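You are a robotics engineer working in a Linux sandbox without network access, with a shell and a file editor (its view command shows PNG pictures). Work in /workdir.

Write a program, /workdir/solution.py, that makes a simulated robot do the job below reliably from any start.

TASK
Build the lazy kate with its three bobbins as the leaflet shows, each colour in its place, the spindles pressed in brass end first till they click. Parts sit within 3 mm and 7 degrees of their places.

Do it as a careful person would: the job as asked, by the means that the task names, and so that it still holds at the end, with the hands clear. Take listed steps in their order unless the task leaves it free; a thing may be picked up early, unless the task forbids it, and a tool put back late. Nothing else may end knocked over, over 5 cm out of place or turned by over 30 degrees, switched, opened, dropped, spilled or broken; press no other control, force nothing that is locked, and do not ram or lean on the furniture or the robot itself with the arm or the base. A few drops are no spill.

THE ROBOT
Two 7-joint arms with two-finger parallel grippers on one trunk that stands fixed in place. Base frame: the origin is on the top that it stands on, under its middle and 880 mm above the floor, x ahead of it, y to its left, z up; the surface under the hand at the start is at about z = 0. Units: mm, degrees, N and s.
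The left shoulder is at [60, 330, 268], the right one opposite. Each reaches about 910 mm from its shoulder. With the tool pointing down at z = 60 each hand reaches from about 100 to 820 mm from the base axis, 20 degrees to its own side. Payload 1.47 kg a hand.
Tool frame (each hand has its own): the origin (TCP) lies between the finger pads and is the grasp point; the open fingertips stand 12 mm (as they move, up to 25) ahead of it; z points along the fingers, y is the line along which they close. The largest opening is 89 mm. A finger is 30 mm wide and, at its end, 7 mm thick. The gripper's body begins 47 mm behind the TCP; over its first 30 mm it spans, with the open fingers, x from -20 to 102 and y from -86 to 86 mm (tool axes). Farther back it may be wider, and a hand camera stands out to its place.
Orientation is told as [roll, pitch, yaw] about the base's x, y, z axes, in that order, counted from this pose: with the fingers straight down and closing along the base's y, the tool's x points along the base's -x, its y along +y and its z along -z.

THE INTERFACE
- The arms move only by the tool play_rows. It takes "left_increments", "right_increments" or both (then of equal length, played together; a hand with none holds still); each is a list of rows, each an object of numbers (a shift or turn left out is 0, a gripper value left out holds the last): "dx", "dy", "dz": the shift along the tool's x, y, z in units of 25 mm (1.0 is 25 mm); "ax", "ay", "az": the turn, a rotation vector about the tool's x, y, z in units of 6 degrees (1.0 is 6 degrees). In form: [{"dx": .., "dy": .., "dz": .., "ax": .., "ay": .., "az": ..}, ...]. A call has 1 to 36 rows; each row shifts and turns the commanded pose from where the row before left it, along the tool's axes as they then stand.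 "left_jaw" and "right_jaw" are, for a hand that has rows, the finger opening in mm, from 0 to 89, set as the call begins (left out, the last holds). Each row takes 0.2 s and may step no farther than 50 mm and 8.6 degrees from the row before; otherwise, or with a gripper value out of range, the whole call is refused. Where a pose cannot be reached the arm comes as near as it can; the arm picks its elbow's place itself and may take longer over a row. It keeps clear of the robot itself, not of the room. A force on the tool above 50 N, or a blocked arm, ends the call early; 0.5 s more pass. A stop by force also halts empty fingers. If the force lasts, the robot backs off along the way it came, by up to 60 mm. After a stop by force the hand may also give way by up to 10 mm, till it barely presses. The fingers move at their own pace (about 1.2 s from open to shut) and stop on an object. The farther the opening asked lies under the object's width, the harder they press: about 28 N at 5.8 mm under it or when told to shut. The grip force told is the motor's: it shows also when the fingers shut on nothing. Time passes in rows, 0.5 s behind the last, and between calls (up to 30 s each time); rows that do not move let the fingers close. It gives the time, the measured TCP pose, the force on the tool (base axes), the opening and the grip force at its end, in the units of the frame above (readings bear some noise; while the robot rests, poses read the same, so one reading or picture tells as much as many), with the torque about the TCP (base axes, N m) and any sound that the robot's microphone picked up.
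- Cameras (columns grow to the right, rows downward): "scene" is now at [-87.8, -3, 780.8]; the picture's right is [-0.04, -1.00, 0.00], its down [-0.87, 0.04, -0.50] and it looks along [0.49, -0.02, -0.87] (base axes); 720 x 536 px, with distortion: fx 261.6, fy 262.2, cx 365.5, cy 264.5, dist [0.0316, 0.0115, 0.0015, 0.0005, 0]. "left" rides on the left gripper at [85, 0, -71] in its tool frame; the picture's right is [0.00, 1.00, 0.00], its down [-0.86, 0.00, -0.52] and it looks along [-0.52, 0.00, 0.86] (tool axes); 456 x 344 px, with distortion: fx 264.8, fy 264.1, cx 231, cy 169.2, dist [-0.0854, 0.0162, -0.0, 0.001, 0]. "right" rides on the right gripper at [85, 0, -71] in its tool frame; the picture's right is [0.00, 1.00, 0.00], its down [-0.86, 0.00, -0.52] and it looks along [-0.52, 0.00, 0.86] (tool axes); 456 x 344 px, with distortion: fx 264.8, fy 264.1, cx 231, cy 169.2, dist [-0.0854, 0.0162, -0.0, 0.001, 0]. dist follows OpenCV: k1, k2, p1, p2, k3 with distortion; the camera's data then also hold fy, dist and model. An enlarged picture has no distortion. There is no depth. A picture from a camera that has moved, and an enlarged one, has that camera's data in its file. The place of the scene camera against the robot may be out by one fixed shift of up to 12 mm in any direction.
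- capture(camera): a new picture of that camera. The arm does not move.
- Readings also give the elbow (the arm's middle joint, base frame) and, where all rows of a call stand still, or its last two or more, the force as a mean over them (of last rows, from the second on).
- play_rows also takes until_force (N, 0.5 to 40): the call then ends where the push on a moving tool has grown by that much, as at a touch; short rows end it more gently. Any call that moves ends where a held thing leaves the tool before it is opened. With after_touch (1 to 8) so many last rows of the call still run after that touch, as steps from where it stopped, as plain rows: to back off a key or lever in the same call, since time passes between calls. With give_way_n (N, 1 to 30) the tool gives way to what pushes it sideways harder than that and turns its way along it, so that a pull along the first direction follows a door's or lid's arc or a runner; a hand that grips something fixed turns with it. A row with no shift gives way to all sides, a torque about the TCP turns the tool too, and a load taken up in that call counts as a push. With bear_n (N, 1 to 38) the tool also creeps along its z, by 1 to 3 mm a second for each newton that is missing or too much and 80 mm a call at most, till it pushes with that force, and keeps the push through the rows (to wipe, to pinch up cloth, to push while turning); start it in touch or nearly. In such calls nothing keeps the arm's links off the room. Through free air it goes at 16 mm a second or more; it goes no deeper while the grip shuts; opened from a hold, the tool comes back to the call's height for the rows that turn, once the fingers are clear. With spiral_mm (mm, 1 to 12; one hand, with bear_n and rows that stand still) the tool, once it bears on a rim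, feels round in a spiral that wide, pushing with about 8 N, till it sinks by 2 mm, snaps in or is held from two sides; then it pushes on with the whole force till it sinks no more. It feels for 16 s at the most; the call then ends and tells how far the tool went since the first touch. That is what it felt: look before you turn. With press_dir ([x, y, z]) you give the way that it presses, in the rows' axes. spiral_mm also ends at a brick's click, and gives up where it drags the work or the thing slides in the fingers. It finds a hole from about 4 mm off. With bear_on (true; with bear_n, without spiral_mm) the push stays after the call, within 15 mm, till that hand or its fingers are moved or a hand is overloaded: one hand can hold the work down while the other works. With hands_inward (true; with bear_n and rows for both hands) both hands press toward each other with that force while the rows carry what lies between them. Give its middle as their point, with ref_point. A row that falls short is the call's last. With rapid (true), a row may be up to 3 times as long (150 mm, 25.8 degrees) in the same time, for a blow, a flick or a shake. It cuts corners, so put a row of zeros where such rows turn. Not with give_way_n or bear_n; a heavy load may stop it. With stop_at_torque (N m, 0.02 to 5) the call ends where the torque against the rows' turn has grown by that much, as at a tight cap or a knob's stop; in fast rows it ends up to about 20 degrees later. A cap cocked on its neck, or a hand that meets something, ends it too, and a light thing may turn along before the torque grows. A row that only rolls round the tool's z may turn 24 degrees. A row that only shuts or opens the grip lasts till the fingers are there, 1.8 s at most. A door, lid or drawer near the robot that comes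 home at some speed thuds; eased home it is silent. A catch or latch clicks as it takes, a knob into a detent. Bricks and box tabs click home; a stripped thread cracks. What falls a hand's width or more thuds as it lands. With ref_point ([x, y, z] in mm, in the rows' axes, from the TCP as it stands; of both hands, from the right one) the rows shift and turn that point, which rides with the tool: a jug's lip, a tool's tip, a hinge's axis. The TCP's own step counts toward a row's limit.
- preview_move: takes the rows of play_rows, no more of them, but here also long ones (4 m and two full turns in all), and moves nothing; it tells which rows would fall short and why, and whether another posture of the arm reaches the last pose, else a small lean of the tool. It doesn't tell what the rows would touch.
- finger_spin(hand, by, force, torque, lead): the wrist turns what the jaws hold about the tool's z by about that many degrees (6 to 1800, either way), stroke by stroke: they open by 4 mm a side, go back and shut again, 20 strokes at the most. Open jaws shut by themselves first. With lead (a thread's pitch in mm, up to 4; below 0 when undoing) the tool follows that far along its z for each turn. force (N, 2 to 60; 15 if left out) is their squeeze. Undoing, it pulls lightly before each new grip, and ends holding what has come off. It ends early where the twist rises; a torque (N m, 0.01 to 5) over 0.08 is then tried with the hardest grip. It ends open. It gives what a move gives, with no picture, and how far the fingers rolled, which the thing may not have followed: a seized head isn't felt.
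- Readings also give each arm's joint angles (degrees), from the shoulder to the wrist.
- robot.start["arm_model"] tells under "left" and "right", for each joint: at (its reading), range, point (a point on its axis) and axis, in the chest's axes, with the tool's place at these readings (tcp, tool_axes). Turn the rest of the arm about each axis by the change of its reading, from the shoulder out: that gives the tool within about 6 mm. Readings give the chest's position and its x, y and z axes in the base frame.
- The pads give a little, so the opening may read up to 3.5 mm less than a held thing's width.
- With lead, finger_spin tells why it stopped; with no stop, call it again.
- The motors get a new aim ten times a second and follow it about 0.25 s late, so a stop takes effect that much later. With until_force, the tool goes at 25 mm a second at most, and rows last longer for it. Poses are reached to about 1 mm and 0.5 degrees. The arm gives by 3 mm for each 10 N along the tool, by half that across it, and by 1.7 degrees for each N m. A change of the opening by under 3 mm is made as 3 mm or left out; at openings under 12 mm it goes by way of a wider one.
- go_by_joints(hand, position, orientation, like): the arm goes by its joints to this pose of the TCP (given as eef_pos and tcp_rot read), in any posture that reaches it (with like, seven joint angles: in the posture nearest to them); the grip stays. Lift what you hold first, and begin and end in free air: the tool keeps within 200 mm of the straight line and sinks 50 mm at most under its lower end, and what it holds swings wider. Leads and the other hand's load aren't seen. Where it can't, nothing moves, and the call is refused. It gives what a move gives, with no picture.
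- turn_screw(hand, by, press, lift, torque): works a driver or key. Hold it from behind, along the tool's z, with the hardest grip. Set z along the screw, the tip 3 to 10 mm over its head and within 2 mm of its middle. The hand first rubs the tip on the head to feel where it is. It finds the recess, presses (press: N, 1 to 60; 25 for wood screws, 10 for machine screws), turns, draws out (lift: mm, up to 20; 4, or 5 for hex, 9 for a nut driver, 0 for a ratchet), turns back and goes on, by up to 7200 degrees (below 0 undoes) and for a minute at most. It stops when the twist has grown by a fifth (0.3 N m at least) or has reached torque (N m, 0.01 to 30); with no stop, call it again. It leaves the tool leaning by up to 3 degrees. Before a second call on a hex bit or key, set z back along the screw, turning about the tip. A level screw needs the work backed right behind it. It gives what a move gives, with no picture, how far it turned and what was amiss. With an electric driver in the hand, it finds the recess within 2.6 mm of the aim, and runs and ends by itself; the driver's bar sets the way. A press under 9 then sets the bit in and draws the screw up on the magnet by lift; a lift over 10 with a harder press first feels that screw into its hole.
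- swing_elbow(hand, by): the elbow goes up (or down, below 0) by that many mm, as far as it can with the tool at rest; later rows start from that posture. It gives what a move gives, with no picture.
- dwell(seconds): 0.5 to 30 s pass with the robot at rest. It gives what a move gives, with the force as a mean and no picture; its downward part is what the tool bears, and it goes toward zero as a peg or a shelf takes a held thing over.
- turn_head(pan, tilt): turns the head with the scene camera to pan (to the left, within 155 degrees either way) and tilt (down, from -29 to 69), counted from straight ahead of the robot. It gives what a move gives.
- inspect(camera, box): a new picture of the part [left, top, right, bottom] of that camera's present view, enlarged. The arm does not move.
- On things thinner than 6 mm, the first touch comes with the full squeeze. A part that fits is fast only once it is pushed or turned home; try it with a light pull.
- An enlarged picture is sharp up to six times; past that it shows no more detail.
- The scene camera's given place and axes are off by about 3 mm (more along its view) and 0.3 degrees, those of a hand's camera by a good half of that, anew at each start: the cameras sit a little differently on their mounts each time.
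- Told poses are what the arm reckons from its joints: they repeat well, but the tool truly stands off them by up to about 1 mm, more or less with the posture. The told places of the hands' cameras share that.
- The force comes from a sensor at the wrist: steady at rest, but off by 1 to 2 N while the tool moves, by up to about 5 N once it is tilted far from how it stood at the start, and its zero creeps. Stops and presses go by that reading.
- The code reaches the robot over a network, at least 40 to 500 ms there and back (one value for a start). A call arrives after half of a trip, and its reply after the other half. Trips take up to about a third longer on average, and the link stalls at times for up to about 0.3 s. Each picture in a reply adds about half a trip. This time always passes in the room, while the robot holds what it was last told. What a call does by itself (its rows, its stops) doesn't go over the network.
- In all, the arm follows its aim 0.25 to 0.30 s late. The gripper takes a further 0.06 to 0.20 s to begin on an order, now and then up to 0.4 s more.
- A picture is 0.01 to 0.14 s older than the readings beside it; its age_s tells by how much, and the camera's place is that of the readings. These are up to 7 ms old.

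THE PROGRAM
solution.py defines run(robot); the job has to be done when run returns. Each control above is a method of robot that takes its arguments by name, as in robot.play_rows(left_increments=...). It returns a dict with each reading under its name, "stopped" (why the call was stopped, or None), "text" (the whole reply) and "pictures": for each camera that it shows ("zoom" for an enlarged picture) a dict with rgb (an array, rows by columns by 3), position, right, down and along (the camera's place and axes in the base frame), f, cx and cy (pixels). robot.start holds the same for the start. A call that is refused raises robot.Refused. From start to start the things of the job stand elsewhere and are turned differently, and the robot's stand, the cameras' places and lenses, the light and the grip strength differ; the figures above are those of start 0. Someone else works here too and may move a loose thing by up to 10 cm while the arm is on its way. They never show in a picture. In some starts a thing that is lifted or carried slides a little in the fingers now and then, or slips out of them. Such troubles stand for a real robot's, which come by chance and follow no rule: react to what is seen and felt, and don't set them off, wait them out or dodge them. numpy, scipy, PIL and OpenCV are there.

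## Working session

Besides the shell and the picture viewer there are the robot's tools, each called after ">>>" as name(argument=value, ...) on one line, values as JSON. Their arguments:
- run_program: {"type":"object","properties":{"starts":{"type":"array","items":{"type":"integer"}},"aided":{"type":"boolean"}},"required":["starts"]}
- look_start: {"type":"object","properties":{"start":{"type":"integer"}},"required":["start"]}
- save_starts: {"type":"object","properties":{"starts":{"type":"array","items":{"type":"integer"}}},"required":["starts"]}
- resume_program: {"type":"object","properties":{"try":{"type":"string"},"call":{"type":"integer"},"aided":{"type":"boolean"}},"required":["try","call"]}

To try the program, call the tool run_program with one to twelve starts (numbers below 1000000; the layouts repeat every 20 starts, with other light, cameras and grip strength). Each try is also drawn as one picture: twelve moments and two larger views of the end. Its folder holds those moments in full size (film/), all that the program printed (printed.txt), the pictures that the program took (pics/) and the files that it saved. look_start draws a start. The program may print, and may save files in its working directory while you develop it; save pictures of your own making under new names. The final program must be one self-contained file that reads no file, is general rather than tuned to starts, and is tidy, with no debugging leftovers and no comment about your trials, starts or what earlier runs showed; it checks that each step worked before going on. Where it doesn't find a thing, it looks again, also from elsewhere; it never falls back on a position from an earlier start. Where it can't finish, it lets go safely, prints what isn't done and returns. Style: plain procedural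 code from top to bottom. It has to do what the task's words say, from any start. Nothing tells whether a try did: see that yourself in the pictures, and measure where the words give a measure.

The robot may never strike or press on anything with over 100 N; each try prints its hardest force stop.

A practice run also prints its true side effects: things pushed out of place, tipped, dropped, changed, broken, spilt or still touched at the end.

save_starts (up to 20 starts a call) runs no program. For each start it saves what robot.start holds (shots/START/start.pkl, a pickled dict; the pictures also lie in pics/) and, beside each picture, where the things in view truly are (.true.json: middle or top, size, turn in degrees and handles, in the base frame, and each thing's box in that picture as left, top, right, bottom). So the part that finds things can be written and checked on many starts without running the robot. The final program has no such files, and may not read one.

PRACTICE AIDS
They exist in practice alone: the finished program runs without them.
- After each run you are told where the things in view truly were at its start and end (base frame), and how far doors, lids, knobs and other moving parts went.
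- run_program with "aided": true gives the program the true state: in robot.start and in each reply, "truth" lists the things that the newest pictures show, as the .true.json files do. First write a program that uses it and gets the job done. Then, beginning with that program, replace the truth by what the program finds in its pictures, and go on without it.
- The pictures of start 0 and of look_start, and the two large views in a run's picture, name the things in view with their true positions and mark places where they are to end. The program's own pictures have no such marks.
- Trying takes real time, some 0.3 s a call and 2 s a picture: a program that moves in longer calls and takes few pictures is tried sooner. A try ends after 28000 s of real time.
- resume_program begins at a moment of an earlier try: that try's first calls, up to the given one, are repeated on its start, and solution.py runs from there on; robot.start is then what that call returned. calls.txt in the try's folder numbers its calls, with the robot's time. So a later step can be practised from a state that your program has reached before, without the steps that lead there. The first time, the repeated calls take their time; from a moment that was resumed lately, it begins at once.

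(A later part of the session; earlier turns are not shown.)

>>> run_program(starts=[240,242,243,247,248,249,250,255,254,257,258,245], aided=true)

```text
start 240: the program ran to its end; ended at 879 s after 526 calls; force stops 0; side effects: none; picture: runs/027_start240/film.png
truly, at the start (base frame, mm): felt brake pad middle [381.0, 72.0, 16.0], turned 70.0 degrees; bobbin pulley middle [279.0, 355.0, 20.0], turned -90.0 degrees; bobbin core middle [534.0, 115.0, 10.0], turned -85.0 degrees; bobbin end disc middle [340.0, -440.0, 18.0], turned -105.0 degrees; spindle knob middle [347.0, 130.0, 26.0], turned 70.0 degrees; felt brake pad middle [276.0, -256.0, 16.0], turned 98.0 degrees; bobbin pulley middle [363.0, 269.0, 20.0], turned 88.0 degrees; bobbin core middle [395.0, -47.0, 52.0], turned -101.0 degrees; bobbin end disc middle [355.0, -313.0, 18.0], turned -90.0 degrees; spindle knob middle [191.0, 121.0, 26.0], turned -124.0 degrees; felt brake pad middle [339.0, -96.0, 16.0], turned -80.0 degrees; bobbin pulley middle [268.0, 214.0, 20.0], turned -171.0 degrees; bobbin core middle [431.0, 370.0, 52.0], turned 31.0 degrees; bobbin end disc middle [355.0, -225.0, 18.0], turned -90.0 degrees; spindle knob middle [389.0, 7.0, 26.0], turned -87.0 degrees; top bar middle [435.0, -15.0, 17.0], turned -90.0 degrees
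truly, at the end (base frame, mm): felt brake pad middle [265.0, 51.0, 42.0], turned 94.0 degrees; bobbin pulley middle [264.0, 51.0, 54.0], turned -87.0 degrees; bobbin core middle [265.0, 51.0, 97.0], turned -103.0 degrees; bobbin end disc middle [265.0, 51.0, 137.0], turned -104.0 degrees; spindle knob middle [265.0, 51.0, 174.0], turned 125.0 degrees; bobbin pulley middle [265.0, -34.0, 54.0], turned 91.0 degrees; bobbin core middle [265.0, -35.0, 97.0], turned -101.0 degrees; bobbin end disc middle [265.0, -34.0, 137.0], turned -90.0 degrees; spindle knob middle [265.0, -119.0, 174.0], turned -98.0 degrees; felt brake pad middle [266.0, -34.0, 42.0], turned 33.0 degrees; bobbin pulley middle [265.0, -119.0, 54.0], turned -168.0 degrees; bobbin core middle [265.0, -120.0, 97.0], turned 31.0 degrees; bobbin end disc middle [265.0, -119.0, 137.0], turned -90.0 degrees; spindle knob middle [265.0, -34.0, 174.0], turned -98.0 degrees; top bar middle [265.0, -34.0, 155.0], turned -90.0 degrees; yarn guide post middle [202.0, -34.0, 80.0], turned -90.0 degrees
the knob is seen differently from each side
the knob is seen differently from each side
the knob has to be laid down for a better grip
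The lazy kate is built.

start 242: the program ran to its end; ended at 690 s after 436 calls; force stops 0; side effects: none; picture: runs/027_start242/film.png
truly, at the start (base frame, mm): felt brake pad middle [210.0, 124.0, 16.0], turned -97.0 degrees; bobbin pulley middle [310.0, 246.0, 20.0], turned -89.0 degrees; bobbin core middle [431.0, 338.0, 52.0], turned 171.0 degrees; bobbin end disc middle [371.0, -419.0, 18.0], turned -136.0 degrees; spindle knob middle [360.0, 390.0, 26.0], turned -140.0 degrees; felt brake pad middle [363.0, -76.0, 16.0], turned -88.0 degrees; bobbin pulley middle [298.0, 363.0, 20.0], turned -174.0 degrees; bobbin core middle [381.0, 268.0, 52.0], turned -75.0 degrees; bobbin end disc middle [384.0, -295.0, 18.0], turned -93.0 degrees; spindle knob middle [420.0, 122.0, 26.0], turned 74.0 degrees; felt brake pad middle [337.0, -208.0, 16.0], turned 50.0 degrees; bobbin pulley middle [334.0, 149.0, 20.0], turned 162.0 degrees; bobbin core middle [234.0, 173.0, 52.0], turned -46.0 degrees; bobbin end disc middle [282.0, -347.0, 18.0], turned -96.0 degrees; spindle knob middle [199.0, -237.0, 26.0], turned 56.0 degrees; top bar middle [435.0, -15.0, 17.0], turned -90.0 degrees
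truly, at the end (base frame, mm): bobbin pulley middle [265.0, 51.0, 54.0], turned -41.0 degrees; bobbin core middle [265.0, 51.0, 97.0], turned 170.0 degrees; bobbin end disc middle [265.0, 51.0, 137.0], turned -135.0 degrees; spindle knob middle [265.0, -119.0, 174.0], turned -141.0 degrees; felt brake pad middle [265.0, -34.0, 42.0], turned -70.0 degrees; bobbin pulley middle [266.0, -34.0, 54.0], turned -173.0 degrees; bobbin core middle [266.0, -34.0, 97.0], turned -75.0 degrees; bobbin end disc middle [265.0, -34.0, 137.0], turned -143.0 degrees; spindle knob middle [265.0, 51.0, 174.0], turned 81.0 degrees; bobbin pulley middle [265.0, -119.0, 54.0], turned 168.0 degrees; bobbin core middle [266.0, -119.0, 97.0], turned -46.0 degrees; bobbin end disc middle [266.0, -119.0, 137.0], turned -96.0 degrees; spindle knob middle [265.0, -34.0, 174.0], turned -25.0 degrees; top bar middle [265.0, -34.0, 155.0], turned -90.0 degrees; yarn guide post middle [202.0, -34.0, 80.0], turned -90.0 degrees; bag sealer plug middle [393.0, -670.0, 85.0], turned -90.0 degrees
The lazy kate is built.

start 243: the program ran to its end; ended at 728 s after 415 calls; force stops 0; side effects: none; picture: runs/027_start243/film.png
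truly, at the start (base frame, mm): felt brake pad middle [272.0, 329.0, 16.0], turned 105.0 degrees; bobbin pulley middle [271.0, 232.0, 20.0], turned -155.0 degrees; bobbin core middle [222.0, 105.0, 52.0], turned 154.0 degrees; bobbin end disc middle [350.0, -554.0, 6.0], turned 106.0 degrees; spindle knob middle [375.0, 45.0, 26.0], turned -58.0 degrees; felt brake pad middle [375.0, -13.0, 16.0], turned 51.0 degrees; bobbin pulley middle [364.0, 347.0, 20.0], turned 0.0 degrees; bobbin core middle [527.0, 24.0, 10.0], turned 85.0 degrees; bobbin end disc middle [399.0, -446.0, 18.0], turned 1.0 degrees; spindle knob middle [350.0, -271.0, 26.0], turned -77.0 degrees; felt brake pad middle [344.0, -129.0, 16.0], turned 13.0 degrees; bobbin pulley middle [365.0, 188.0, 20.0], turned -138.0 degrees; bobbin core middle [433.0, 71.0, 52.0], turned -163.0 degrees; bobbin end disc middle [215.0, -288.0, 18.0], turned 144.0 degrees; spindle knob middle [292.0, -327.0, 26.0], turned 69.0 degrees; top bar middle [435.0, -65.0, 17.0], turned -90.0 degrees
truly, at the end (base frame, mm): felt brake pad middle [265.0, -170.0, 42.0], turned 119.0 degrees; bobbin pulley middle [265.0, 0.0, 54.0], turned -154.0 degrees; bobbin core middle [222.0, 105.0, 52.0], turned 154.0 degrees; bobbin end disc middle [350.0, -554.0, 6.0], turned 106.0 degrees; spindle knob middle [375.0, 45.0, 26.0], turned -58.0 degrees; felt brake pad middle [265.0, 1.0, 42.0], turned 46.0 degrees; bobbin pulley middle [364.0, 347.0, 20.0], turned 0.0 degrees; bobbin core middle [527.0, 24.0, 10.0], turned 85.0 degrees; bobbin end disc middle [399.0, -446.0, 18.0], turned 1.0 degrees; spindle knob middle [350.0, -271.0, 26.0], turned -77.0 degrees; felt brake pad middle [265.0, -84.0, 42.0], turned -46.0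 degrees; bobbin pulley middle [365.0, 188.0, 20.0], turned -138.0 degrees; bobbin core middle [433.0, 71.0, 52.0], turned -163.0 degrees; bobbin end disc middle [215.0, -288.0, 18.0], turned 144.0 degrees; spindle knob middle [292.0, -327.0, 26.0], turned 69.0 degrees; top bar middle [435.0, -65.0, 17.0], turned -90.0 degrees
the pad slipped out of the fingers
the pulley isn't where it was
the pulley isn't where it was
no pulley is to be found
the pulley isn't where it was
the pulley isn't where it was
no pulley is to be found
the pulley isn't where it was
the pulley isn't where it was
no pulley is to be found
Not built in: orange pulley, purple pulley, teal core, orange core, purple core, teal disc, orange disc, purple disc, bar, knob, knob, knob, post

start 247: the program ran to its end; ended at 756 s after 470 calls; force stops 0; side effects: none; picture: runs/027_start247/film.png
truly, at the start (base frame, mm): felt brake pad middle [295.0, 218.0, 16.0], turned -163.0 degrees; bobbin pulley middle [335.0, 125.0, 20.0], turned -2.0 degrees; bobbin core middle [390.0, 132.0, 52.0], turned 35.0 degrees; spindle knob middle [417.0, 238.0, 26.0], turned -69.0 degrees; felt brake pad middle [350.0, -40.0, 16.0], turned -162.0 degrees; bobbin pulley middle [355.0, 231.0, 20.0], turned -90.0 degrees; bobbin core middle [194.0, 23.0, 52.0], turned -95.0 degrees; bobbin end disc middle [424.0, -533.0, 18.0], turned 127.0 degrees; spindle knob middle [347.0, -235.0, 26.0], turned 135.0 degrees; felt brake pad middle [478.0, 64.0, 11.0], turned -150.0 degrees; bobbin pulley middle [375.0, 314.0, 17.0], turned -132.0 degrees; bobbin core middle [336.0, 10.0, 52.0], turned -70.0 degrees; bobbin end disc middle [371.0, -340.0, 18.0], turned 89.0 degrees; spindle knob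 middle [341.0, -129.0, 26.0], turned -76.0 degrees; top bar middle [435.0, -115.0, 17.0], turned -90.0 degrees; yarn guide post middle [435.0, -440.0, 74.0], turned -90.0 degrees
truly, at the end (base frame, mm): bobbin pulley middle [265.0, -50.0, 54.0], turned 8.0 degrees; bobbin core middle [265.0, -50.0, 97.0], turned 35.0 degrees; bobbin end disc middle [265.0, -49.0, 137.0], turned -25.0 degrees; spindle knob middle [265.0, -219.0, 174.0], turned -63.0 degrees; felt brake pad middle [265.0, -49.0, 42.0], turned -178.0 degrees; bobbin pulley middle [265.0, -135.0, 54.0], turned -78.0 degrees; bobbin core middle [265.0, -135.0, 97.0], turned -95.0 degrees; bobbin end disc middle [265.0, -134.0, 137.0], turned 124.0 degrees; spindle knob middle [265.0, -134.0, 174.0], turned -176.0 degrees; felt brake pad middle [265.0, -134.0, 42.0], turned -14.0 degrees; bobbin pulley middle [265.0, -219.0, 54.0], turned -166.0 degrees; bobbin core middle [265.0, -220.0, 97.0], turned -81.0 degrees; bobbin end disc middle [265.0, -219.0, 137.0], turned 49.0 degrees; spindle knob middle [265.0, -49.0, 174.0], turned -6.0 degrees; top bar middle [265.0, -134.0, 155.0], turned -90.0 degrees; yarn guide post middle [202.0, -134.0, 80.0], turned -90.0 degrees
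the fingers didn't get the disc
The lazy kate is built.

start 248: the program ran to its end; ended at 728 s after 447 calls; force stops 0; side effects: none; picture: runs/027_start248/film.png
truly, at the start (base frame, mm): felt brake pad middle [233.0, 131.0, 16.0], turned 9.0 degrees; bobbin pulley middle [269.0, 215.0, 20.0], turned -110.0 degrees; bobbin core middle [383.0, -58.0, 52.0], turned 127.0 degrees; bobbin end disc middle [337.0, -450.0, 18.0], turned 78.0 degrees; spindle knob middle [386.0, 220.0, 26.0], turned -28.0 degrees; felt brake pad middle [368.0, 83.0, 16.0], turned -15.0 degrees; bobbin pulley middle [343.0, 299.0, 20.0], turned 94.0 degrees; bobbin core middle [444.0, 281.0, 52.0], turned -142.0 degrees; bobbin end disc middle [288.0, -288.0, 18.0], turned -80.0 degrees; spindle knob middle [453.0, -155.0, 26.0], turned 9.0 degrees; felt brake pad middle [398.0, -279.0, 16.0], turned -95.0 degrees; bobbin pulley middle [355.0, 155.0, 20.0], turned -90.0 degrees; bobbin core middle [283.0, 340.0, 52.0], turned 67.0 degrees; bobbin end disc middle [376.0, -170.0, 18.0], turned 169.0 degrees; spindle knob middle [383.0, -364.0, 26.0], turned 11.0 degrees; top bar middle [435.0, -15.0, 17.0], turned -90.0 degrees
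truly, at the end (base frame, mm): bobbin pulley middle [265.0, 51.0, 54.0], turned -108.0 degrees; bobbin core middle [265.0, 50.0, 97.0], turned 127.0 degrees; bobbin end disc middle [265.0, 51.0, 137.0], turned 78.0 degrees; spindle knob middle [265.0, 51.0, 174.0], turned -8.0 degrees; felt brake pad middle [265.0, -34.0, 42.0], turned -14.0 degrees; bobbin pulley middle [266.0, -34.0, 54.0], turned 58.0 degrees; bobbin core middle [265.0, -35.0, 97.0], turned -142.0 degrees; bobbin end disc middle [266.0, -34.0, 137.0], turned -80.0 degrees; spindle knob middle [265.0, -34.0, 174.0], turned 52.0 degrees; bobbin pulley middle [266.0, -119.0, 54.0], turned -88.0 degrees; bobbin core middle [266.0, -119.0, 97.0], turned 67.0 degrees; bobbin end disc middle [266.0, -119.0, 137.0], turned 160.0 degrees; spindle knob middle [266.0, -119.0, 174.0], turned -30.0 degrees; top bar middle [266.0, -34.0, 155.0], turned -90.0 degrees; yarn guide post middle [202.0, -34.0, 80.0], turned -90.0 degrees; bag sealer plug middle [393.0, -670.0, 85.0], turned -90.0 degrees
The lazy kate is built.

start 249: the program ran to its end; ended at 1037 s after 581 calls; force stops 0; side effects: none; picture: runs/027_start249/film.png
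truly, at the start (base frame, mm): felt brake pad middle [429.0, 273.0, 16.0], turned -151.0 degrees; bobbin pulley middle [352.0, 360.0, 20.0], turned 84.0 degrees; bobbin core middle [427.0, 334.0, 52.0], turned 81.0 degrees; bobbin end disc middle [288.0, -329.0, 18.0], turned -44.0 degrees; spindle knob middle [234.0, 220.0, 26.0], turned 154.0 degrees; felt brake pad middle [365.0, 100.0, 16.0], turned -90.0 degrees; bobbin pulley middle [395.0, 512.0, 18.0], turned -84.0 degrees; bobbin core middle [412.0, 389.0, 52.0], turned -65.0 degrees; bobbin end disc middle [276.0, -245.0, 18.0], turned 91.0 degrees; spindle knob middle [286.0, -162.0, 26.0], turned 57.0 degrees; felt brake pad middle [347.0, -10.0, 16.0], turned -45.0 degrees; bobbin pulley middle [308.0, 275.0, 20.0], turned 103.0 degrees; bobbin core middle [292.0, 339.0, 52.0], turned -35.0 degrees; bobbin end disc middle [182.0, -137.0, 18.0], turned -30.0 degrees; spindle knob middle [356.0, -138.0, 26.0], turned -120.0 degrees; top bar middle [425.0, 117.0, 17.0], turned 85.0 degrees
truly, at the end (base frame, mm): felt brake pad middle [267.0, -18.0, 42.0], turned -159.0 degrees; bobbin pulley middle [264.0, 152.0, 54.0], turned 155.0 degrees; bobbin core middle [264.0, 152.0, 97.0], turned 82.0 degrees; bobbin end disc middle [265.0, 152.0, 137.0], turned -45.0 degrees; spindle knob middle [264.0, 152.0, 174.0], turned -51.0 degrees; felt brake pad middle [265.0, 151.0, 42.0], turned -126.0 degrees; bobbin pulley middle [265.0, 67.0, 54.0], turned -135.0 degrees; bobbin core middle [265.0, 67.0, 97.0], turned -64.0 degrees; bobbin end disc middle [266.0, 67.0, 137.0], turned 91.0 degrees; spindle knob middle [266.0, -18.0, 174.0], turned 79.0 degrees; felt brake pad middle [265.0, 67.0, 42.0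], turned 36.0 degrees; bobbin pulley middle [266.0, -18.0, 54.0], turned 107.0 degrees; bobbin core middle [266.0, -18.0, 97.0], turned -35.0 degrees; bobbin end disc middle [266.0, -18.0, 137.0], turned -30.0 degrees; spindle knob middle [265.0, 67.0, 174.0], turned -126.0 degrees; top bar middle [265.0, 67.0, 155.0], turned 91.0 degrees
the fingers didn't get the knob
the knob has swung in the fingers
The lazy kate is built.

start 250: the program ran to its end; ended at 794 s after 466 calls; force stops 0; side effects: none; picture: runs/027_start250/film.png
truly, at the start (base frame, mm): felt brake pad middle [347.0, -91.0, 16.0], turned -160.0 degrees; bobbin pulley middle [355.0, 243.0, 20.0], turned -90.0 degrees; bobbin core middle [264.0, 157.0, 52.0], turned 159.0 degrees; bobbin end disc middle [336.0, -480.0, 16.0], turned -45.0 degrees; spindle knob middle [293.0, 209.0, 26.0], turned -49.0 degrees; felt brake pad middle [190.0, 169.0, 16.0], turned 101.0 degrees; bobbin pulley middle [380.0, 343.0, 20.0], turned 115.0 degrees; bobbin core middle [321.0, 446.0, 10.0], turned 178.0 degrees; bobbin end disc middle [355.0, -313.0, 18.0], turned -90.0 degrees; spindle knob middle [294.0, -303.0, 26.0], turned -114.0 degrees; felt brake pad middle [284.0, -243.0, 16.0], turned -149.0 degrees; bobbin pulley middle [331.0, 146.0, 20.0], turned 85.0 degrees; bobbin core middle [394.0, 148.0, 52.0], turned -179.0 degrees; bobbin end disc middle [366.0, -210.0, 18.0], turned -37.0 degrees; spindle knob middle [218.0, -218.0, 26.0], turned -165.0 degrees; top bar middle [435.0, -15.0, 17.0], turned -90.0 degrees
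truly, at the end (base frame, mm): felt brake pad middle [265.0, -34.0, 42.0], turned 90.0 degrees; bobbin pulley middle [265.0, 51.0, 54.0], turned -140.0 degrees; bobbin core middle [266.0, 51.0, 97.0], turned 159.0 degrees; bobbin end disc middle [266.0, 51.0, 137.0], turned -16.0 degrees; spindle knob middle [266.0, 51.0, 174.0], turned -51.0 degrees; bobbin pulley middle [265.0, -34.0, 54.0], turned 113.0 degrees; bobbin core middle [265.0, -34.0, 97.0], turned -114.0 degrees; bobbin end disc middle [265.0, -34.0, 137.0], turned -90.0 degrees; spindle knob middle [265.0, -119.0, 174.0], turned -114.0 degrees; bobbin pulley middle [265.0, -120.0, 54.0], turned 102.0 degrees; bobbin core middle [265.0, -120.0, 97.0], turned -179.0 degrees; bobbin end disc middle [265.0, -119.0, 137.0], turned -67.0 degrees; spindle knob middle [265.0, -34.0, 174.0], turned -173.0 degrees; top bar middle [265.0, -35.0, 155.0], turned -90.0 degrees; yarn guide post middle [202.0, -34.0, 80.0], turned -90.0 degrees; bag sealer plug middle [393.0, -670.0, 85.0], turned -90.0 degrees
the spindle isn't where it was
the fingers didn't get the pulley
The lazy kate is built.

start 255: the program ran to its end; ended at 725 s after 459 calls; force stops 0; side effects: none; picture: runs/027_start255/film.png
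truly, at the start (base frame, mm): felt brake pad middle [389.0, 87.0, 16.0], turned -53.0 degrees; bobbin pulley middle [364.0, 218.0, 20.0], turned -145.0 degrees; bobbin core middle [408.0, 138.0, 52.0], turned -85.0 degrees; bobbin end disc middle [324.0, -405.0, 18.0], turned -114.0 degrees; spindle knob middle [536.0, 108.0, 11.0], turned 123.0 degrees; felt brake pad middle [202.0, 155.0, 16.0], turned -166.0 degrees; bobbin pulley middle [343.0, 368.0, 20.0], turned -171.0 degrees; bobbin core middle [250.0, 137.0, 52.0], turned -3.0 degrees; bobbin end disc middle [411.0, -401.0, 18.0], turned 82.0 degrees; spindle knob middle [197.0, -227.0, 26.0], turned 41.0 degrees; felt brake pad middle [326.0, -321.0, 16.0], turned 156.0 degrees; bobbin pulley middle [274.0, 244.0, 20.0], turned -4.0 degrees; bobbin core middle [412.0, 319.0, 52.0], turned -35.0 degrees; bobbin end disc middle [355.0, -225.0, 18.0], turned -90.0 degrees; spindle knob middle [297.0, -212.0, 26.0], turned 86.0 degrees; top bar middle [435.0, -15.0, 17.0], turned -90.0 degrees
truly, at the end (base frame, mm): felt brake pad middle [265.0, -34.0, 42.0], turned -20.0 degrees; bobbin pulley middle [265.0, 50.0, 54.0], turned -143.0 degrees; bobbin core middle [265.0, 50.0, 97.0], turned -85.0 degrees; bobbin end disc middle [265.0, 51.0, 137.0], turned -114.0 degrees; spindle knob middle [265.0, -120.0, 174.0], turned 40.0 degrees; bobbin pulley middle [265.0, -35.0, 54.0], turned 174.0 degrees; bobbin core middle [265.0, -35.0, 97.0], turned -3.0 degrees; bobbin end disc middle [265.0, -34.0, 137.0], turned 172.0 degrees; spindle knob middle [266.0, -35.0, 174.0], turned -40.0 degrees; bobbin pulley middle [265.0, -120.0, 54.0], turned 6.0 degrees; bobbin core middle [265.0, -120.0, 97.0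], turned -36.0 degrees; bobbin end disc middle [265.0, -119.0, 137.0], turned -90.0 degrees; spindle knob middle [265.0, 50.0, 174.0], turned 114.0 degrees; top bar middle [266.0, -34.0, 155.0], turned -90.0 degrees; yarn guide post middle [202.0, -34.0, 80.0], turned -90.0 degrees; steel spindle middle [265.0, 50.0, 100.0], turned -90.0 degrees
the left hand doesn't reach the knob's place
The lazy kate is built.

start 254: the program ran to its end; ended at 795 s after 455 calls; force stops 0; side effects: none; picture: runs/027_start254/film.png
truly, at the start (base frame, mm): felt brake pad middle [402.0, 47.0, 16.0], turned -60.0 degrees; bobbin pulley middle [355.0, 193.0, 20.0], turned -90.0 degrees; bobbin core middle [452.0, 310.0, 52.0], turned 104.0 degrees; bobbin end disc middle [330.0, -436.0, 18.0], turned 101.0 degrees; spindle knob middle [294.0, 222.0, 26.0], turned 22.0 degrees; felt brake pad middle [277.0, 117.0, 16.0], turned 102.0 degrees; bobbin pulley middle [335.0, 318.0, 20.0], turned 8.0 degrees; bobbin core middle [519.0, 92.0, 10.0], turned 89.0 degrees; bobbin end disc middle [426.0, -471.0, 18.0], turned 33.0 degrees; spindle knob middle [289.0, -288.0, 26.0], turned -43.0 degrees; felt brake pad middle [358.0, -78.0, 16.0], turned -60.0 degrees; bobbin pulley middle [201.0, 121.0, 20.0], turned -27.0 degrees; bobbin core middle [360.0, -9.0, 52.0], turned -132.0 degrees; bobbin end disc middle [355.0, -275.0, 18.0], turned -90.0 degrees; spindle knob middle [223.0, -280.0, 26.0], turned -40.0 degrees; top bar middle [414.0, -119.0, 17.0], turned 85.0 degrees
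truly, at the end (base frame, mm): felt brake pad middle [265.0, -170.0, 42.0], turned -39.0 degrees; bobbin pulley middle [265.0, 0.0, 54.0], turned -59.0 degrees; bobbin core middle [265.0, 0.0, 97.0], turned 104.0 degrees; bobbin end disc middle [265.0, 0.0, 137.0], turned 101.0 degrees; spindle knob middle [265.0, 0.0, 174.0], turned 29.0 degrees; bobbin pulley middle [265.0, -85.0, 54.0], turned 9.0 degrees; bobbin core middle [265.0, -85.0, 97.0], turned -115.0 degrees; bobbin end disc middle [265.0, -86.0, 137.0], turned 33.0 degrees; spindle knob middle [265.0, -170.0, 174.0], turned -64.0 degrees; felt brake pad middle [265.0, -85.0, 42.0], turned -76.0 degrees; bobbin pulley middle [265.0, -170.0, 54.0], turned -25.0 degrees; bobbin core middle [265.0, -170.0, 97.0], turned -132.0 degrees; bobbin end disc middle [265.0, -170.0, 137.0], turned -100.0 degrees; spindle knob middle [265.0, -85.0, 174.0], turned -88.0 degrees; top bar middle [266.0, -85.0, 155.0], turned 90.0 degrees; yarn guide post middle [202.0, -85.0, 80.0], turned -90.0 degrees
The lazy kate is built.

start 257: the program ran to its end; ended at 917 s after 488 calls; force stops 0; side effects: none; picture: runs/027_start257/film.png
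truly, at the start (base frame, mm): felt brake pad middle [356.0, 248.0, 16.0], turned -134.0 degrees; bobbin pulley middle [272.0, 301.0, 20.0], turned 139.0 degrees; bobbin core middle [513.0, 136.0, 10.0], turned 90.0 degrees; bobbin end disc middle [278.0, -400.0, 18.0], turned 38.0 degrees; spindle knob middle [236.0, 118.0, 26.0], turned 176.0 degrees; felt brake pad middle [350.0, -35.0, 16.0], turned 43.0 degrees; bobbin pulley middle [362.0, 162.0, 20.0], turned 22.0 degrees; bobbin core middle [428.0, 173.0, 52.0], turned -136.0 degrees; bobbin end disc middle [381.0, -304.0, 18.0], turned -98.0 degrees; spindle knob middle [220.0, -245.0, 26.0], turned -144.0 degrees; felt brake pad middle [369.0, -184.0, 16.0], turned -144.0 degrees; bobbin pulley middle [271.0, 179.0, 20.0], turned -84.0 degrees; bobbin core middle [448.0, 328.0, 52.0], turned -154.0 degrees; bobbin end disc middle [296.0, -285.0, 18.0], turned 110.0 degrees; spindle knob middle [214.0, -200.0, 26.0], turned -17.0 degrees; top bar middle [435.0, -15.0, 17.0], turned -90.0 degrees
truly, at the end (base frame, mm): felt brake pad middle [265.0, -119.0, 42.0], turned -132.0 degrees; bobbin pulley middle [265.0, 51.0, 54.0], turned 143.0 degrees; bobbin core middle [265.0, 51.0, 97.0], turned -177.0 degrees; bobbin end disc middle [265.0, 51.0, 137.0], turned 38.0 degrees; spindle knob middle [236.0, 118.0, 26.0], turned 176.0 degrees; felt brake pad middle [265.0, 51.0, 42.0], turned 26.0 degrees; bobbin pulley middle [265.0, -34.0, 54.0], turned 27.0 degrees; bobbin core middle [265.0, -34.0, 97.0], turned -136.0 degrees; bobbin end disc middle [266.0, -34.0, 137.0], turned -148.0 degrees; spindle knob middle [220.0, -245.0, 26.0], turned -144.0 degrees; bobbin pulley middle [265.0, -119.0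, 54.0], turned -83.0 degrees; bobbin core middle [265.0, -119.0, 97.0], turned -155.0 degrees; bobbin end disc middle [266.0, -119.0, 137.0], turned 108.0 degrees; spindle knob middle [214.0, -200.0, 26.0], turned -17.0 degrees; top bar middle [347.0, -26.0, 17.0], turned -89.0 degrees; yarn guide post middle [435.0, -340.0, 74.0], turned -90.0 degrees
the pad slipped out of the fingers
the pad slipped out of the fingers
the pulley slipped out of the fingers
the fingers didn't get the pulley
the core slipped out of the fingers
the bar slipped out of the fingers
the bar isn't in its place
the bar isn't where it was
the bar isn't where it was
there is no room to grip the bar
there is no room to grip the bar
no hand finds room at the bar and reaches it
there is no room to grip the bar
there is no room to grip the bar
there is no room to grip the bar
Not built in: bar, knob, knob, knob, post

start 258: the program ran to its end; ended at 857 s after 533 calls; force stops 0; side effects: none; picture: runs/027_start258/film.png
truly, at the start (base frame, mm): felt brake pad middle [352.0, 132.0, 16.0], turned -48.0 degrees; bobbin pulley middle [226.0, 251.0, 20.0], turned 167.0 degrees; bobbin core middle [425.0, 450.0, 52.0], turned -148.0 degrees; bobbin end disc middle [372.0, -317.0, 18.0], turned 5.0 degrees; spindle knob middle [299.0, 293.0, 26.0], turned 106.0 degrees; felt brake pad middle [349.0, 66.0, 16.0], turned -173.0 degrees; bobbin pulley middle [305.0, 436.0, 20.0], turned -77.0 degrees; bobbin core middle [436.0, 406.0, 52.0], turned 171.0 degrees; bobbin end disc middle [355.0, -213.0, 18.0], turned -90.0 degrees; spindle knob middle [367.0, -69.0, 26.0], turned 145.0 degrees; felt brake pad middle [276.0, -204.0, 16.0], turned -86.0 degrees;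 bobbin pulley middle [388.0, 276.0, 20.0], turned -55.0 degrees; bobbin core middle [269.0, 341.0, 52.0], turned 39.0 degrees; bobbin end disc middle [341.0, -141.0, 18.0], turned 1.0 degrees; spindle knob middle [242.0, -138.0, 26.0], turned 158.0 degrees; top bar middle [435.0, 85.0, 17.0], turned -90.0 degrees
truly, at the end (base frame, mm): felt brake pad middle [264.0, 151.0, 42.0], turned -68.0 degrees; bobbin pulley middle [264.0, 151.0, 54.0], turned -169.0 degrees; bobbin core middle [264.0, 151.0, 97.0], turned -149.0 degrees; bobbin end disc middle [265.0, 151.0, 137.0], turned -36.0 degrees; spindle knob middle [265.0, 151.0, 174.0], turned 173.0 degrees; felt brake pad middle [264.0, 66.0, 42.0], turned 109.0 degrees; bobbin pulley middle [265.0, 66.0, 54.0], turned -56.0 degrees; bobbin core middle [264.0, 66.0, 97.0], turned 171.0 degrees; bobbin end disc middle [265.0, 66.0, 137.0], turned -89.0 degrees; spindle knob middle [265.0, 66.0, 174.0], turned 132.0 degrees; bobbin pulley middle [265.0, -19.0, 54.0], turned -69.0 degrees; bobbin core middle [265.0, -19.0, 97.0], turned 39.0 degrees; bobbin end disc middle [265.0, -19.0, 137.0], turned 1.0 degrees; spindle knob middle [265.0, -19.0, 174.0], turned 148.0 degrees; top bar middle [265.0, 66.0, 155.0], turned -90.0 degrees; yarn guide post middle [202.0, 66.0, 80.0], turned -90.0 degrees
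the fingers didn't get the pad
the pad slipped out of the fingers
the pad slipped out of the fingers
the knob has swung in the fingers
The lazy kate is built.

start 245: the program ran to its end; ended at 783 s after 507 calls; force stops 0; side effects: none; picture: runs/027_start245/film.png
truly, at the start (base frame, mm): felt brake pad middle [283.0, 221.0, 16.0], turned -97.0 degrees; bobbin pulley middle [355.0, 243.0, 20.0], turned -90.0 degrees; bobbin core middle [299.0, 401.0, 52.0], turned -98.0 degrees; bobbin end disc middle [299.0, -412.0, 18.0], turned 59.0 degrees; spindle knob middle [295.0, 348.0, 26.0], turned -46.0 degrees; felt brake pad middle [365.0, 0.0, 16.0], turned -90.0 degrees; bobbin pulley middle [424.0, 326.0, 20.0], turned -160.0 degrees; bobbin core middle [365.0, 51.0, 52.0], turned -3.0 degrees; bobbin end disc middle [288.0, -313.0, 18.0], turned 115.0 degrees; spindle knob middle [208.0, -197.0, 26.0], turned 158.0 degrees; felt brake pad middle [365.0, -65.0, 16.0], turned -90.0 degrees; bobbin pulley middle [347.0, 157.0, 20.0], turned -177.0 degrees; bobbin core middle [416.0, 247.0, 52.0], turned -44.0 degrees; bobbin end disc middle [355.0, -225.0, 18.0], turned -90.0 degrees; spindle knob middle [255.0, -215.0, 26.0], turned -57.0 degrees; top bar middle [435.0, -15.0, 17.0], turned -90.0 degrees
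truly, at the end (base frame, mm): bobbin pulley middle [266.0, 51.0, 54.0], turned -75.0 degrees; bobbin core middle [265.0, 51.0, 97.0], turned -90.0 degrees; bobbin end disc middle [266.0, 51.0, 137.0], turned 59.0 degrees; spindle knob middle [266.0, -119.0, 174.0], turned -8.0 degrees; felt brake pad middle [265.0, 51.0, 42.0], turned -72.0 degrees; bobbin pulley middle [265.0, -34.0, 54.0], turned -148.0 degrees; bobbin core middle [265.0, -34.0, 97.0], turned -3.0 degrees; bobbin end disc middle [266.0, -34.0, 137.0], turned 115.0 degrees; spindle knob middle [265.0, 51.0, 174.0], turned 168.0 degrees; felt brake pad middle [265.0, -34.0, 42.0], turned -72.0 degrees; bobbin pulley middle [265.0, -119.0, 54.0], turned -175.0 degrees; bobbin core middle [265.0, -119.0, 97.0], turned -45.0 degrees; bobbin end disc middle [266.0, -119.0, 137.0], turned -90.0 degrees; spindle knob middle [266.0, -34.0, 174.0], turned -70.0 degrees; top bar middle [266.0, -34.0, 155.0], turned -90.0 degrees; yarn guide post middle [203.0, -34.0, 80.0], turned -90.0 degrees
the pad slipped out of the fingers
the core slipped out of the fingers
the knob has swung in the fingers
The lazy kate is built.
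```

```bash
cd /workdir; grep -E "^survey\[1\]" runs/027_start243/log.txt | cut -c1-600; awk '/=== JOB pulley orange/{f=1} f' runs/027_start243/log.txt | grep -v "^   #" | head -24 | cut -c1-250
```

```text
survey[1] #24 (15.1s): base [245.2 -84.3  25. ] missing [] odd core orange [524.7  26.6  10.9] tilt 90.0 q=0.66 | err [-2.3  2.6  0.9] true tilt 90; pulley orange [360.6 346.9  20. ] tilt 0.0 q=0.35 | err [-3.4 -0.1  0. ] true tilt 0
=== JOB pulley orange [265.2 -84.4  54. ] t=354.9 wall=796
first_in_reach[32] #195 (0.0s): left [360.6 346.9  34.6] lean,yaw [ 0. -0.  0.] 60 cost -16.0 open 72 rise None
look_closely[32] #197 (0.4s): raised
!! the pulley isn't where it was
survey[33] #201 (0.9s): base [245.2 -84.3  25. ] missing [] odd core orange [524.7  26.6  10.9] tilt 90.0 q=0.66 | err [-2.3  2.6  0.9] true tilt 90; pulley orange [360.6 346.9  20. ] tilt 0.0 q=0.35 | err [-3.4 -0.1  0. ] true tilt 0
first_in_reach[34] #204 (0.0s): left [360.6 346.9  34.6] lean,yaw [ 0. -0.  0.] 30 cost -10.7 open 72 rise None
look_closely[34] #206 (1.0s): raised
!! the pulley isn't where it was
survey[35] #212 (1.8s): base [245.2 -84.3  25. ] missing [('pulley', 'orange')] odd core orange [524.7  26.6  10.9] tilt 90.0 q=0.66 | err [-2.3  2.6  0.9] true tilt 90
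search_with_hands[36] #215 (4.5s): None
!! no pulley is to be found
survey[36] #265 (1.5s): base [245.2 -84.3  25. ] missing [] odd core orange [524.7  26.6  10.9] tilt 90.0 q=0.66 | err [-2.3  2.6  0.9] true tilt 90; pulley orange [360.6 346.9  20. ] tilt 0.0 q=0.35 | err [-3.4 -0.1  0. ] true tilt 0
first_in_reach[37] #268 (0.0s): left [360.6 346.9  34.6] lean,yaw [ 0. -0.  0.] 60 cost -10.8 open 72 rise None
look_closely[37] #270 (0.4s): raised
!! the pulley isn't where it was
survey[38] #274 (0.8s): base [245.2 -84.3  25. ] missing [] odd core orange [524.7  26.6  10.9] tilt 90.0 q=0.66 | err [-2.3  2.6  0.9] true tilt 90; pulley orange [360.6 346.9  20. ] tilt 0.0 q=0.35 | err [-3.4 -0.1  0. ] true tilt 0
first_in_reach[39] #277 (0.0s): left [360.6 346.9  34.6] lean,yaw [ 0. -0.  0.] 30 cost -10.7 open 72 rise None
look_closely[39] #279 (1.1s): raised
!! the pulley isn't where it was
survey[40] #285 (1.7s): base [245.2 -84.3  25. ] missing [('pulley', 'orange')] odd core orange [524.7  26.6  10.9] tilt 90.0 q=0.66 | err [-2.3  2.6  0.9] true tilt 90
search_with_hands[41] #288 (3.5s): None
!! no pulley is to be found
survey[41] #338 (1.4s): base [245.2 -84.3  25. ] missing [] odd core orange [524.7  26.6  10.9] tilt 90.0 q=0.66 | err [-2.3  2.6  0.9] true tilt 90; pulley orange [360.7 346.9  20. ] tilt 0.0 q=0.35 | err [-3.3 -0.1  0. ] true tilt 0
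first_in_reach[42] #341 (0.0s): left [360.7 346.9  34.6] lean,yaw [ 0. -0.  0.] 60 cost -10.8 open 72 rise None
```

```bash
cd /workdir; awk '/=== JOB bar/{f=1} f' runs/027_start257/log.txt | grep -v "go_by" | head -60 | cut -c1-200 | sed 's/stopped in row/S/'
```

```text
=== JOB bar None [264.7 -34.6 155. ] t=765.7 wall=1846
first_in_reach[74] #408 (0.0s): right [435.7 -15.2  37.9] lean,yaw [ 0.  0. -0.] -90 cost -14.6 open 40 rise None
   #410 t=770.0 r n=13 p=[435.4 -15.1 120.3] r=[0.2, -0.2, -89.9] F=[0.4, 0.5, 0.2] w=39.4 
look_closely[74] #410 (0.7s): bar  [434.5 -15.2  17. ] tilt 0.0 q=0.65 | err [-0.5 -0.2  0. ] true tilt 0
first_in_reach[75] #411 (0.0s): right [434.5 -15.2  37.9] lean,yaw [ 0. -0.  0.] -90 cost -20.2 open 40 rise None
   #413 t=772.3 r n=1 p=[434.  -14.9 120.8] r=[0.2, -0.1, -89.9] F=[0.2, 0.6, 0.5] w=39.4 
   #414 t=777.1 r n=20 g p=[434.6 -14.7  38.2] r=[0.1, -0.2, -89.9] F=[0.6, 0.4, 0.5] w=39.4 
   #415 t=779.3 r n=1 p=[434.7 -14.6  38.5] r=[0.2, -0.2, -89.9] F=[0.5, 0.5, 0.5] w=24.1 
   #416 t=781.2 r n=6 p=[434.2 -14.8 120.5] r=[0.2, -0.2, -89.9] F=[0.5, 0.2, -0.1] w=24.1 
first_in_reach[75] #416 (0.0s): right [264.7 -34.1 176.5] lean,yaw [-0.2  0.   0. ] -90 cost 0.8 open None rise 0.0
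   #418 t=784.8 r n=14 p=[290.3 -31.2 220.5] r=[0.3, -0.2, -89.9] F=[0.4, 0.2, 0.4] w=15.6 S 12 (right hand): the held thing left the tool; the comm heard: thud
!! the bar slipped out of the fingers
   #419 t=786.6 r n=1 p=[290.1 -31.2 220.4] r=[0.2, -0.3, -89.8] F=[0.4, 0.2, 0.4] w=70.4 
   #420 t=788.0 r n=3 p=[290.  -31.3 250.8] r=[0.2, -0.2, -89.9] F=[0.4, 0.3, -0.2] w=70.4 
   #421 t=789.0 r n=1 p=[264.7 -34.9 235.6] r=[0.2, -0.2, -89.8] F=[0.2, 0.2, 0.0] w=70.4 
seen_height[75] #421 (0.1s): None bar  [264.7 -34.6 155. ] tilt 0.0 q=0.00 | err [-82.3  -8.6 138. ] true tilt 0
   #423 t=791.1 r n=1 p=[264.1 -34.4 227.9] r=[0.1, -0.1, -89.8] F=[0.4, 0.4, 0.2] w=13.3 
   #424 t=794.5 r n=13 g p=[264.5 -34.4 180.9] r=[0.1, -0.1, -89.8] F=[0.5, 0.3, 0.6] w=13.3 
   #425 t=796.1 r n=4 p=[264.1 -34.8 228.2] r=[0.1, 0.0, -89.9] F=[0.4, 0.1, 0.3] w=13.3 
push_down[76] #422 (0.0s): None
seen_height[76] #425 (0.1s): None bar  [264.7 -34.6 155. ] tilt 0.0 q=0.00 | err [-82.3  -8.6 138. ] true tilt 0
   #427 t=797.6 r n=1 p=[264.  -34.6 227.9] r=[0.1, -0.1, -89.8] F=[0.4, 0.1, 0.3] w=13.3 
   #428 t=801.0 r n=13 g p=[264.1 -34.6 180.2] r=[0.1, -0.1, -89.8] F=[0.3, 0.2, 0.5] w=13.3 
   #429 t=802.6 r n=4 p=[264.4 -34.9 228.1] r=[0.1, -0.1, -89.9] F=[0.3, 0.9, 0.3] w=13.3 
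push_down[77] #426 (0.0s): None
seen_height[77] #429 (0.1s): None bar  [264.7 -34.6 155. ] tilt 0.0 q=0.00 | err [-82.3  -8.6 138. ] true tilt 0
!! the bar isn't in its place
   #431 t=805.0 r n=5 p=[264.1 -35.  294.8] r=[0.1, -0.1, -89.8] F=[0.5, 0.1, 0.2] w=13.3 
survey[78] #432 (7.4s): base [244.5 -34.9  25. ] missing [] odd bar  [161.2 -11.7  95.7] tilt 32.6 q=0.35 | err [-185.8   14.3   78.7] true tilt 0
first_in_reach[79] #435 (0.0s): right [164.8 -10.6 116.3] lean,yaw [-3.1  9.7  0. ] -72 cost 1.1 open 40 rise None
   #437 t=820.8 r n=14 p=[163.4 -10.3 199.4] r=[-10.3, -0.2, -72.6] F=[0.0, 0.1, 0.1] w=40.1 
look_closely[79] #437 (0.7s): raised
!! the bar isn't where it was
   #440 t=824.7 r n=8 p=[164.  -10.4 296.4] r=[-10.2, 0.0, -72.5] F=[0.4, 0.4, -0.1] w=40.1 
survey[80] #441 (0.9s): base [244.5 -34.9  25. ] missing [] odd bar  [161.2 -11.7  95.7] tilt 32.6 q=0.35 | err [-185.8   14.3   78.7] true tilt 0
first_in_reach[81] #444 (0.0s): left [164.8 -10.6 116.3] lean,yaw [-3.1  9.7  0. ] 108 cost 3.3 open 40 rise None
   #446 t=834.0 l n=15 p=[165.8 -11.5 197.7] r=[10.3, -0.2, 107.7] F=[0.0, 0.2, -0.2] w=40.5 
look_closely[81] #446 (0.6s): raised
!! the bar isn't where it was
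   #449 t=837.7 l n=8 p=[165.9 -11.4 295.3] r=[10.3, 0.0, 107.5] F=[-0.1, 0.1, -0.4] w=40.5 
survey[82] #450 (7.6s): base [244.5 -34.9  25. ] missing [('bar', None)] odd 
   #455 t=855.5 l n=21 p=[380.3   0.1 269. ] r=[-0.3, -0.4, 170.3] F=[0.0, 0.4, -0.1] w=88.7 
search_with_hands[83] #453 (1.3s): None
!! there is no room to grip the bar
   #457 t=858.4 l n=2 p=[380.5   0.2 294.2] r=[-0.2, -0.2, 170.1] F=[0.0, 0.2, 0.0] w=88.7 
survey[83] #458 (0.9s): base [244.5 -34.9  25. ] missing [] odd 
!! there is no room to grip the bar
survey[84] #461 (5.7s): base [244.5 -34.9  25. ] missing [] odd bar  [171.    8.1  63.5] tilt 26.9 q=0.37 | err [-176.    34.1   46.5] true tilt 0
first_in_reach[85] #464 (0.0s): left [164.7  15.2  82.2] lean,yaw [-20.3 -17.8   0. ] 87 cost -2.2 open 40 rise None
   #466 t=876.5 l n=16 p=[163.   15.8 165.4] r=[-19.4, 18.7, 83.4] F=[0.0, 0.1, -0.1] w=39.4 
look_closely[85] #466 (2.2s): bar  [345.9 -26.   17. ] tilt 0.0 q=0.48 | err [-1.1  0.   0. ] true tilt 0
first_in_reach[86] #468 (0.0s): None
!! no hand finds room at the bar and reaches it
   #469 t=882.2 l n=10 p=[164.3  15.9 296.8] r=[-19.4, 18.9, 83.3] F=[-0.1, 0.3, -0.1] w=39.4 
survey[86] #470 (0.9s): base [244.5 -34.9  25. ] missing [] odd 
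!! there is no room to grip the bar
survey[87] #473 (5.8s): base [244.5 -34.9  25. ] missing [('bar', None)] odd 
   #478 t=899.9 l n=21 p=[381.3   0.2 270.6] r=[0.2, -0.1, 170.2] F=[0.0, 0.3, 0.1] w=88.4 
search_with_hands[88] #476 (1.3s): None
!! there is no room to grip the bar
```

```bash
cd /workdir && ls && ls runs | tail -20 && wc -l dev/p*.py && cat mk.sh
```

```text
bak
dev
dump.py
dump.txt
m1.png
m2.png
mk.sh
mont.py
pics
runs
shots
solution.py
start0
024_start219
025_start214
026_start220
026_start222
026_start223
026_start227
026_start228
026_start229
027_start240
027_start242
027_start243
027_start245
027_start247
027_start248
027_start249
027_start250
027_start254
027_start255
027_start257
027_start258
  170 dev/p1.py
  210 dev/p2.py
  316 dev/p3.py
  260 dev/p4.py
  748 dev/p5.py
 1704 total
#!/bin/bash
cat "$@" > /workdir/solution.py
```

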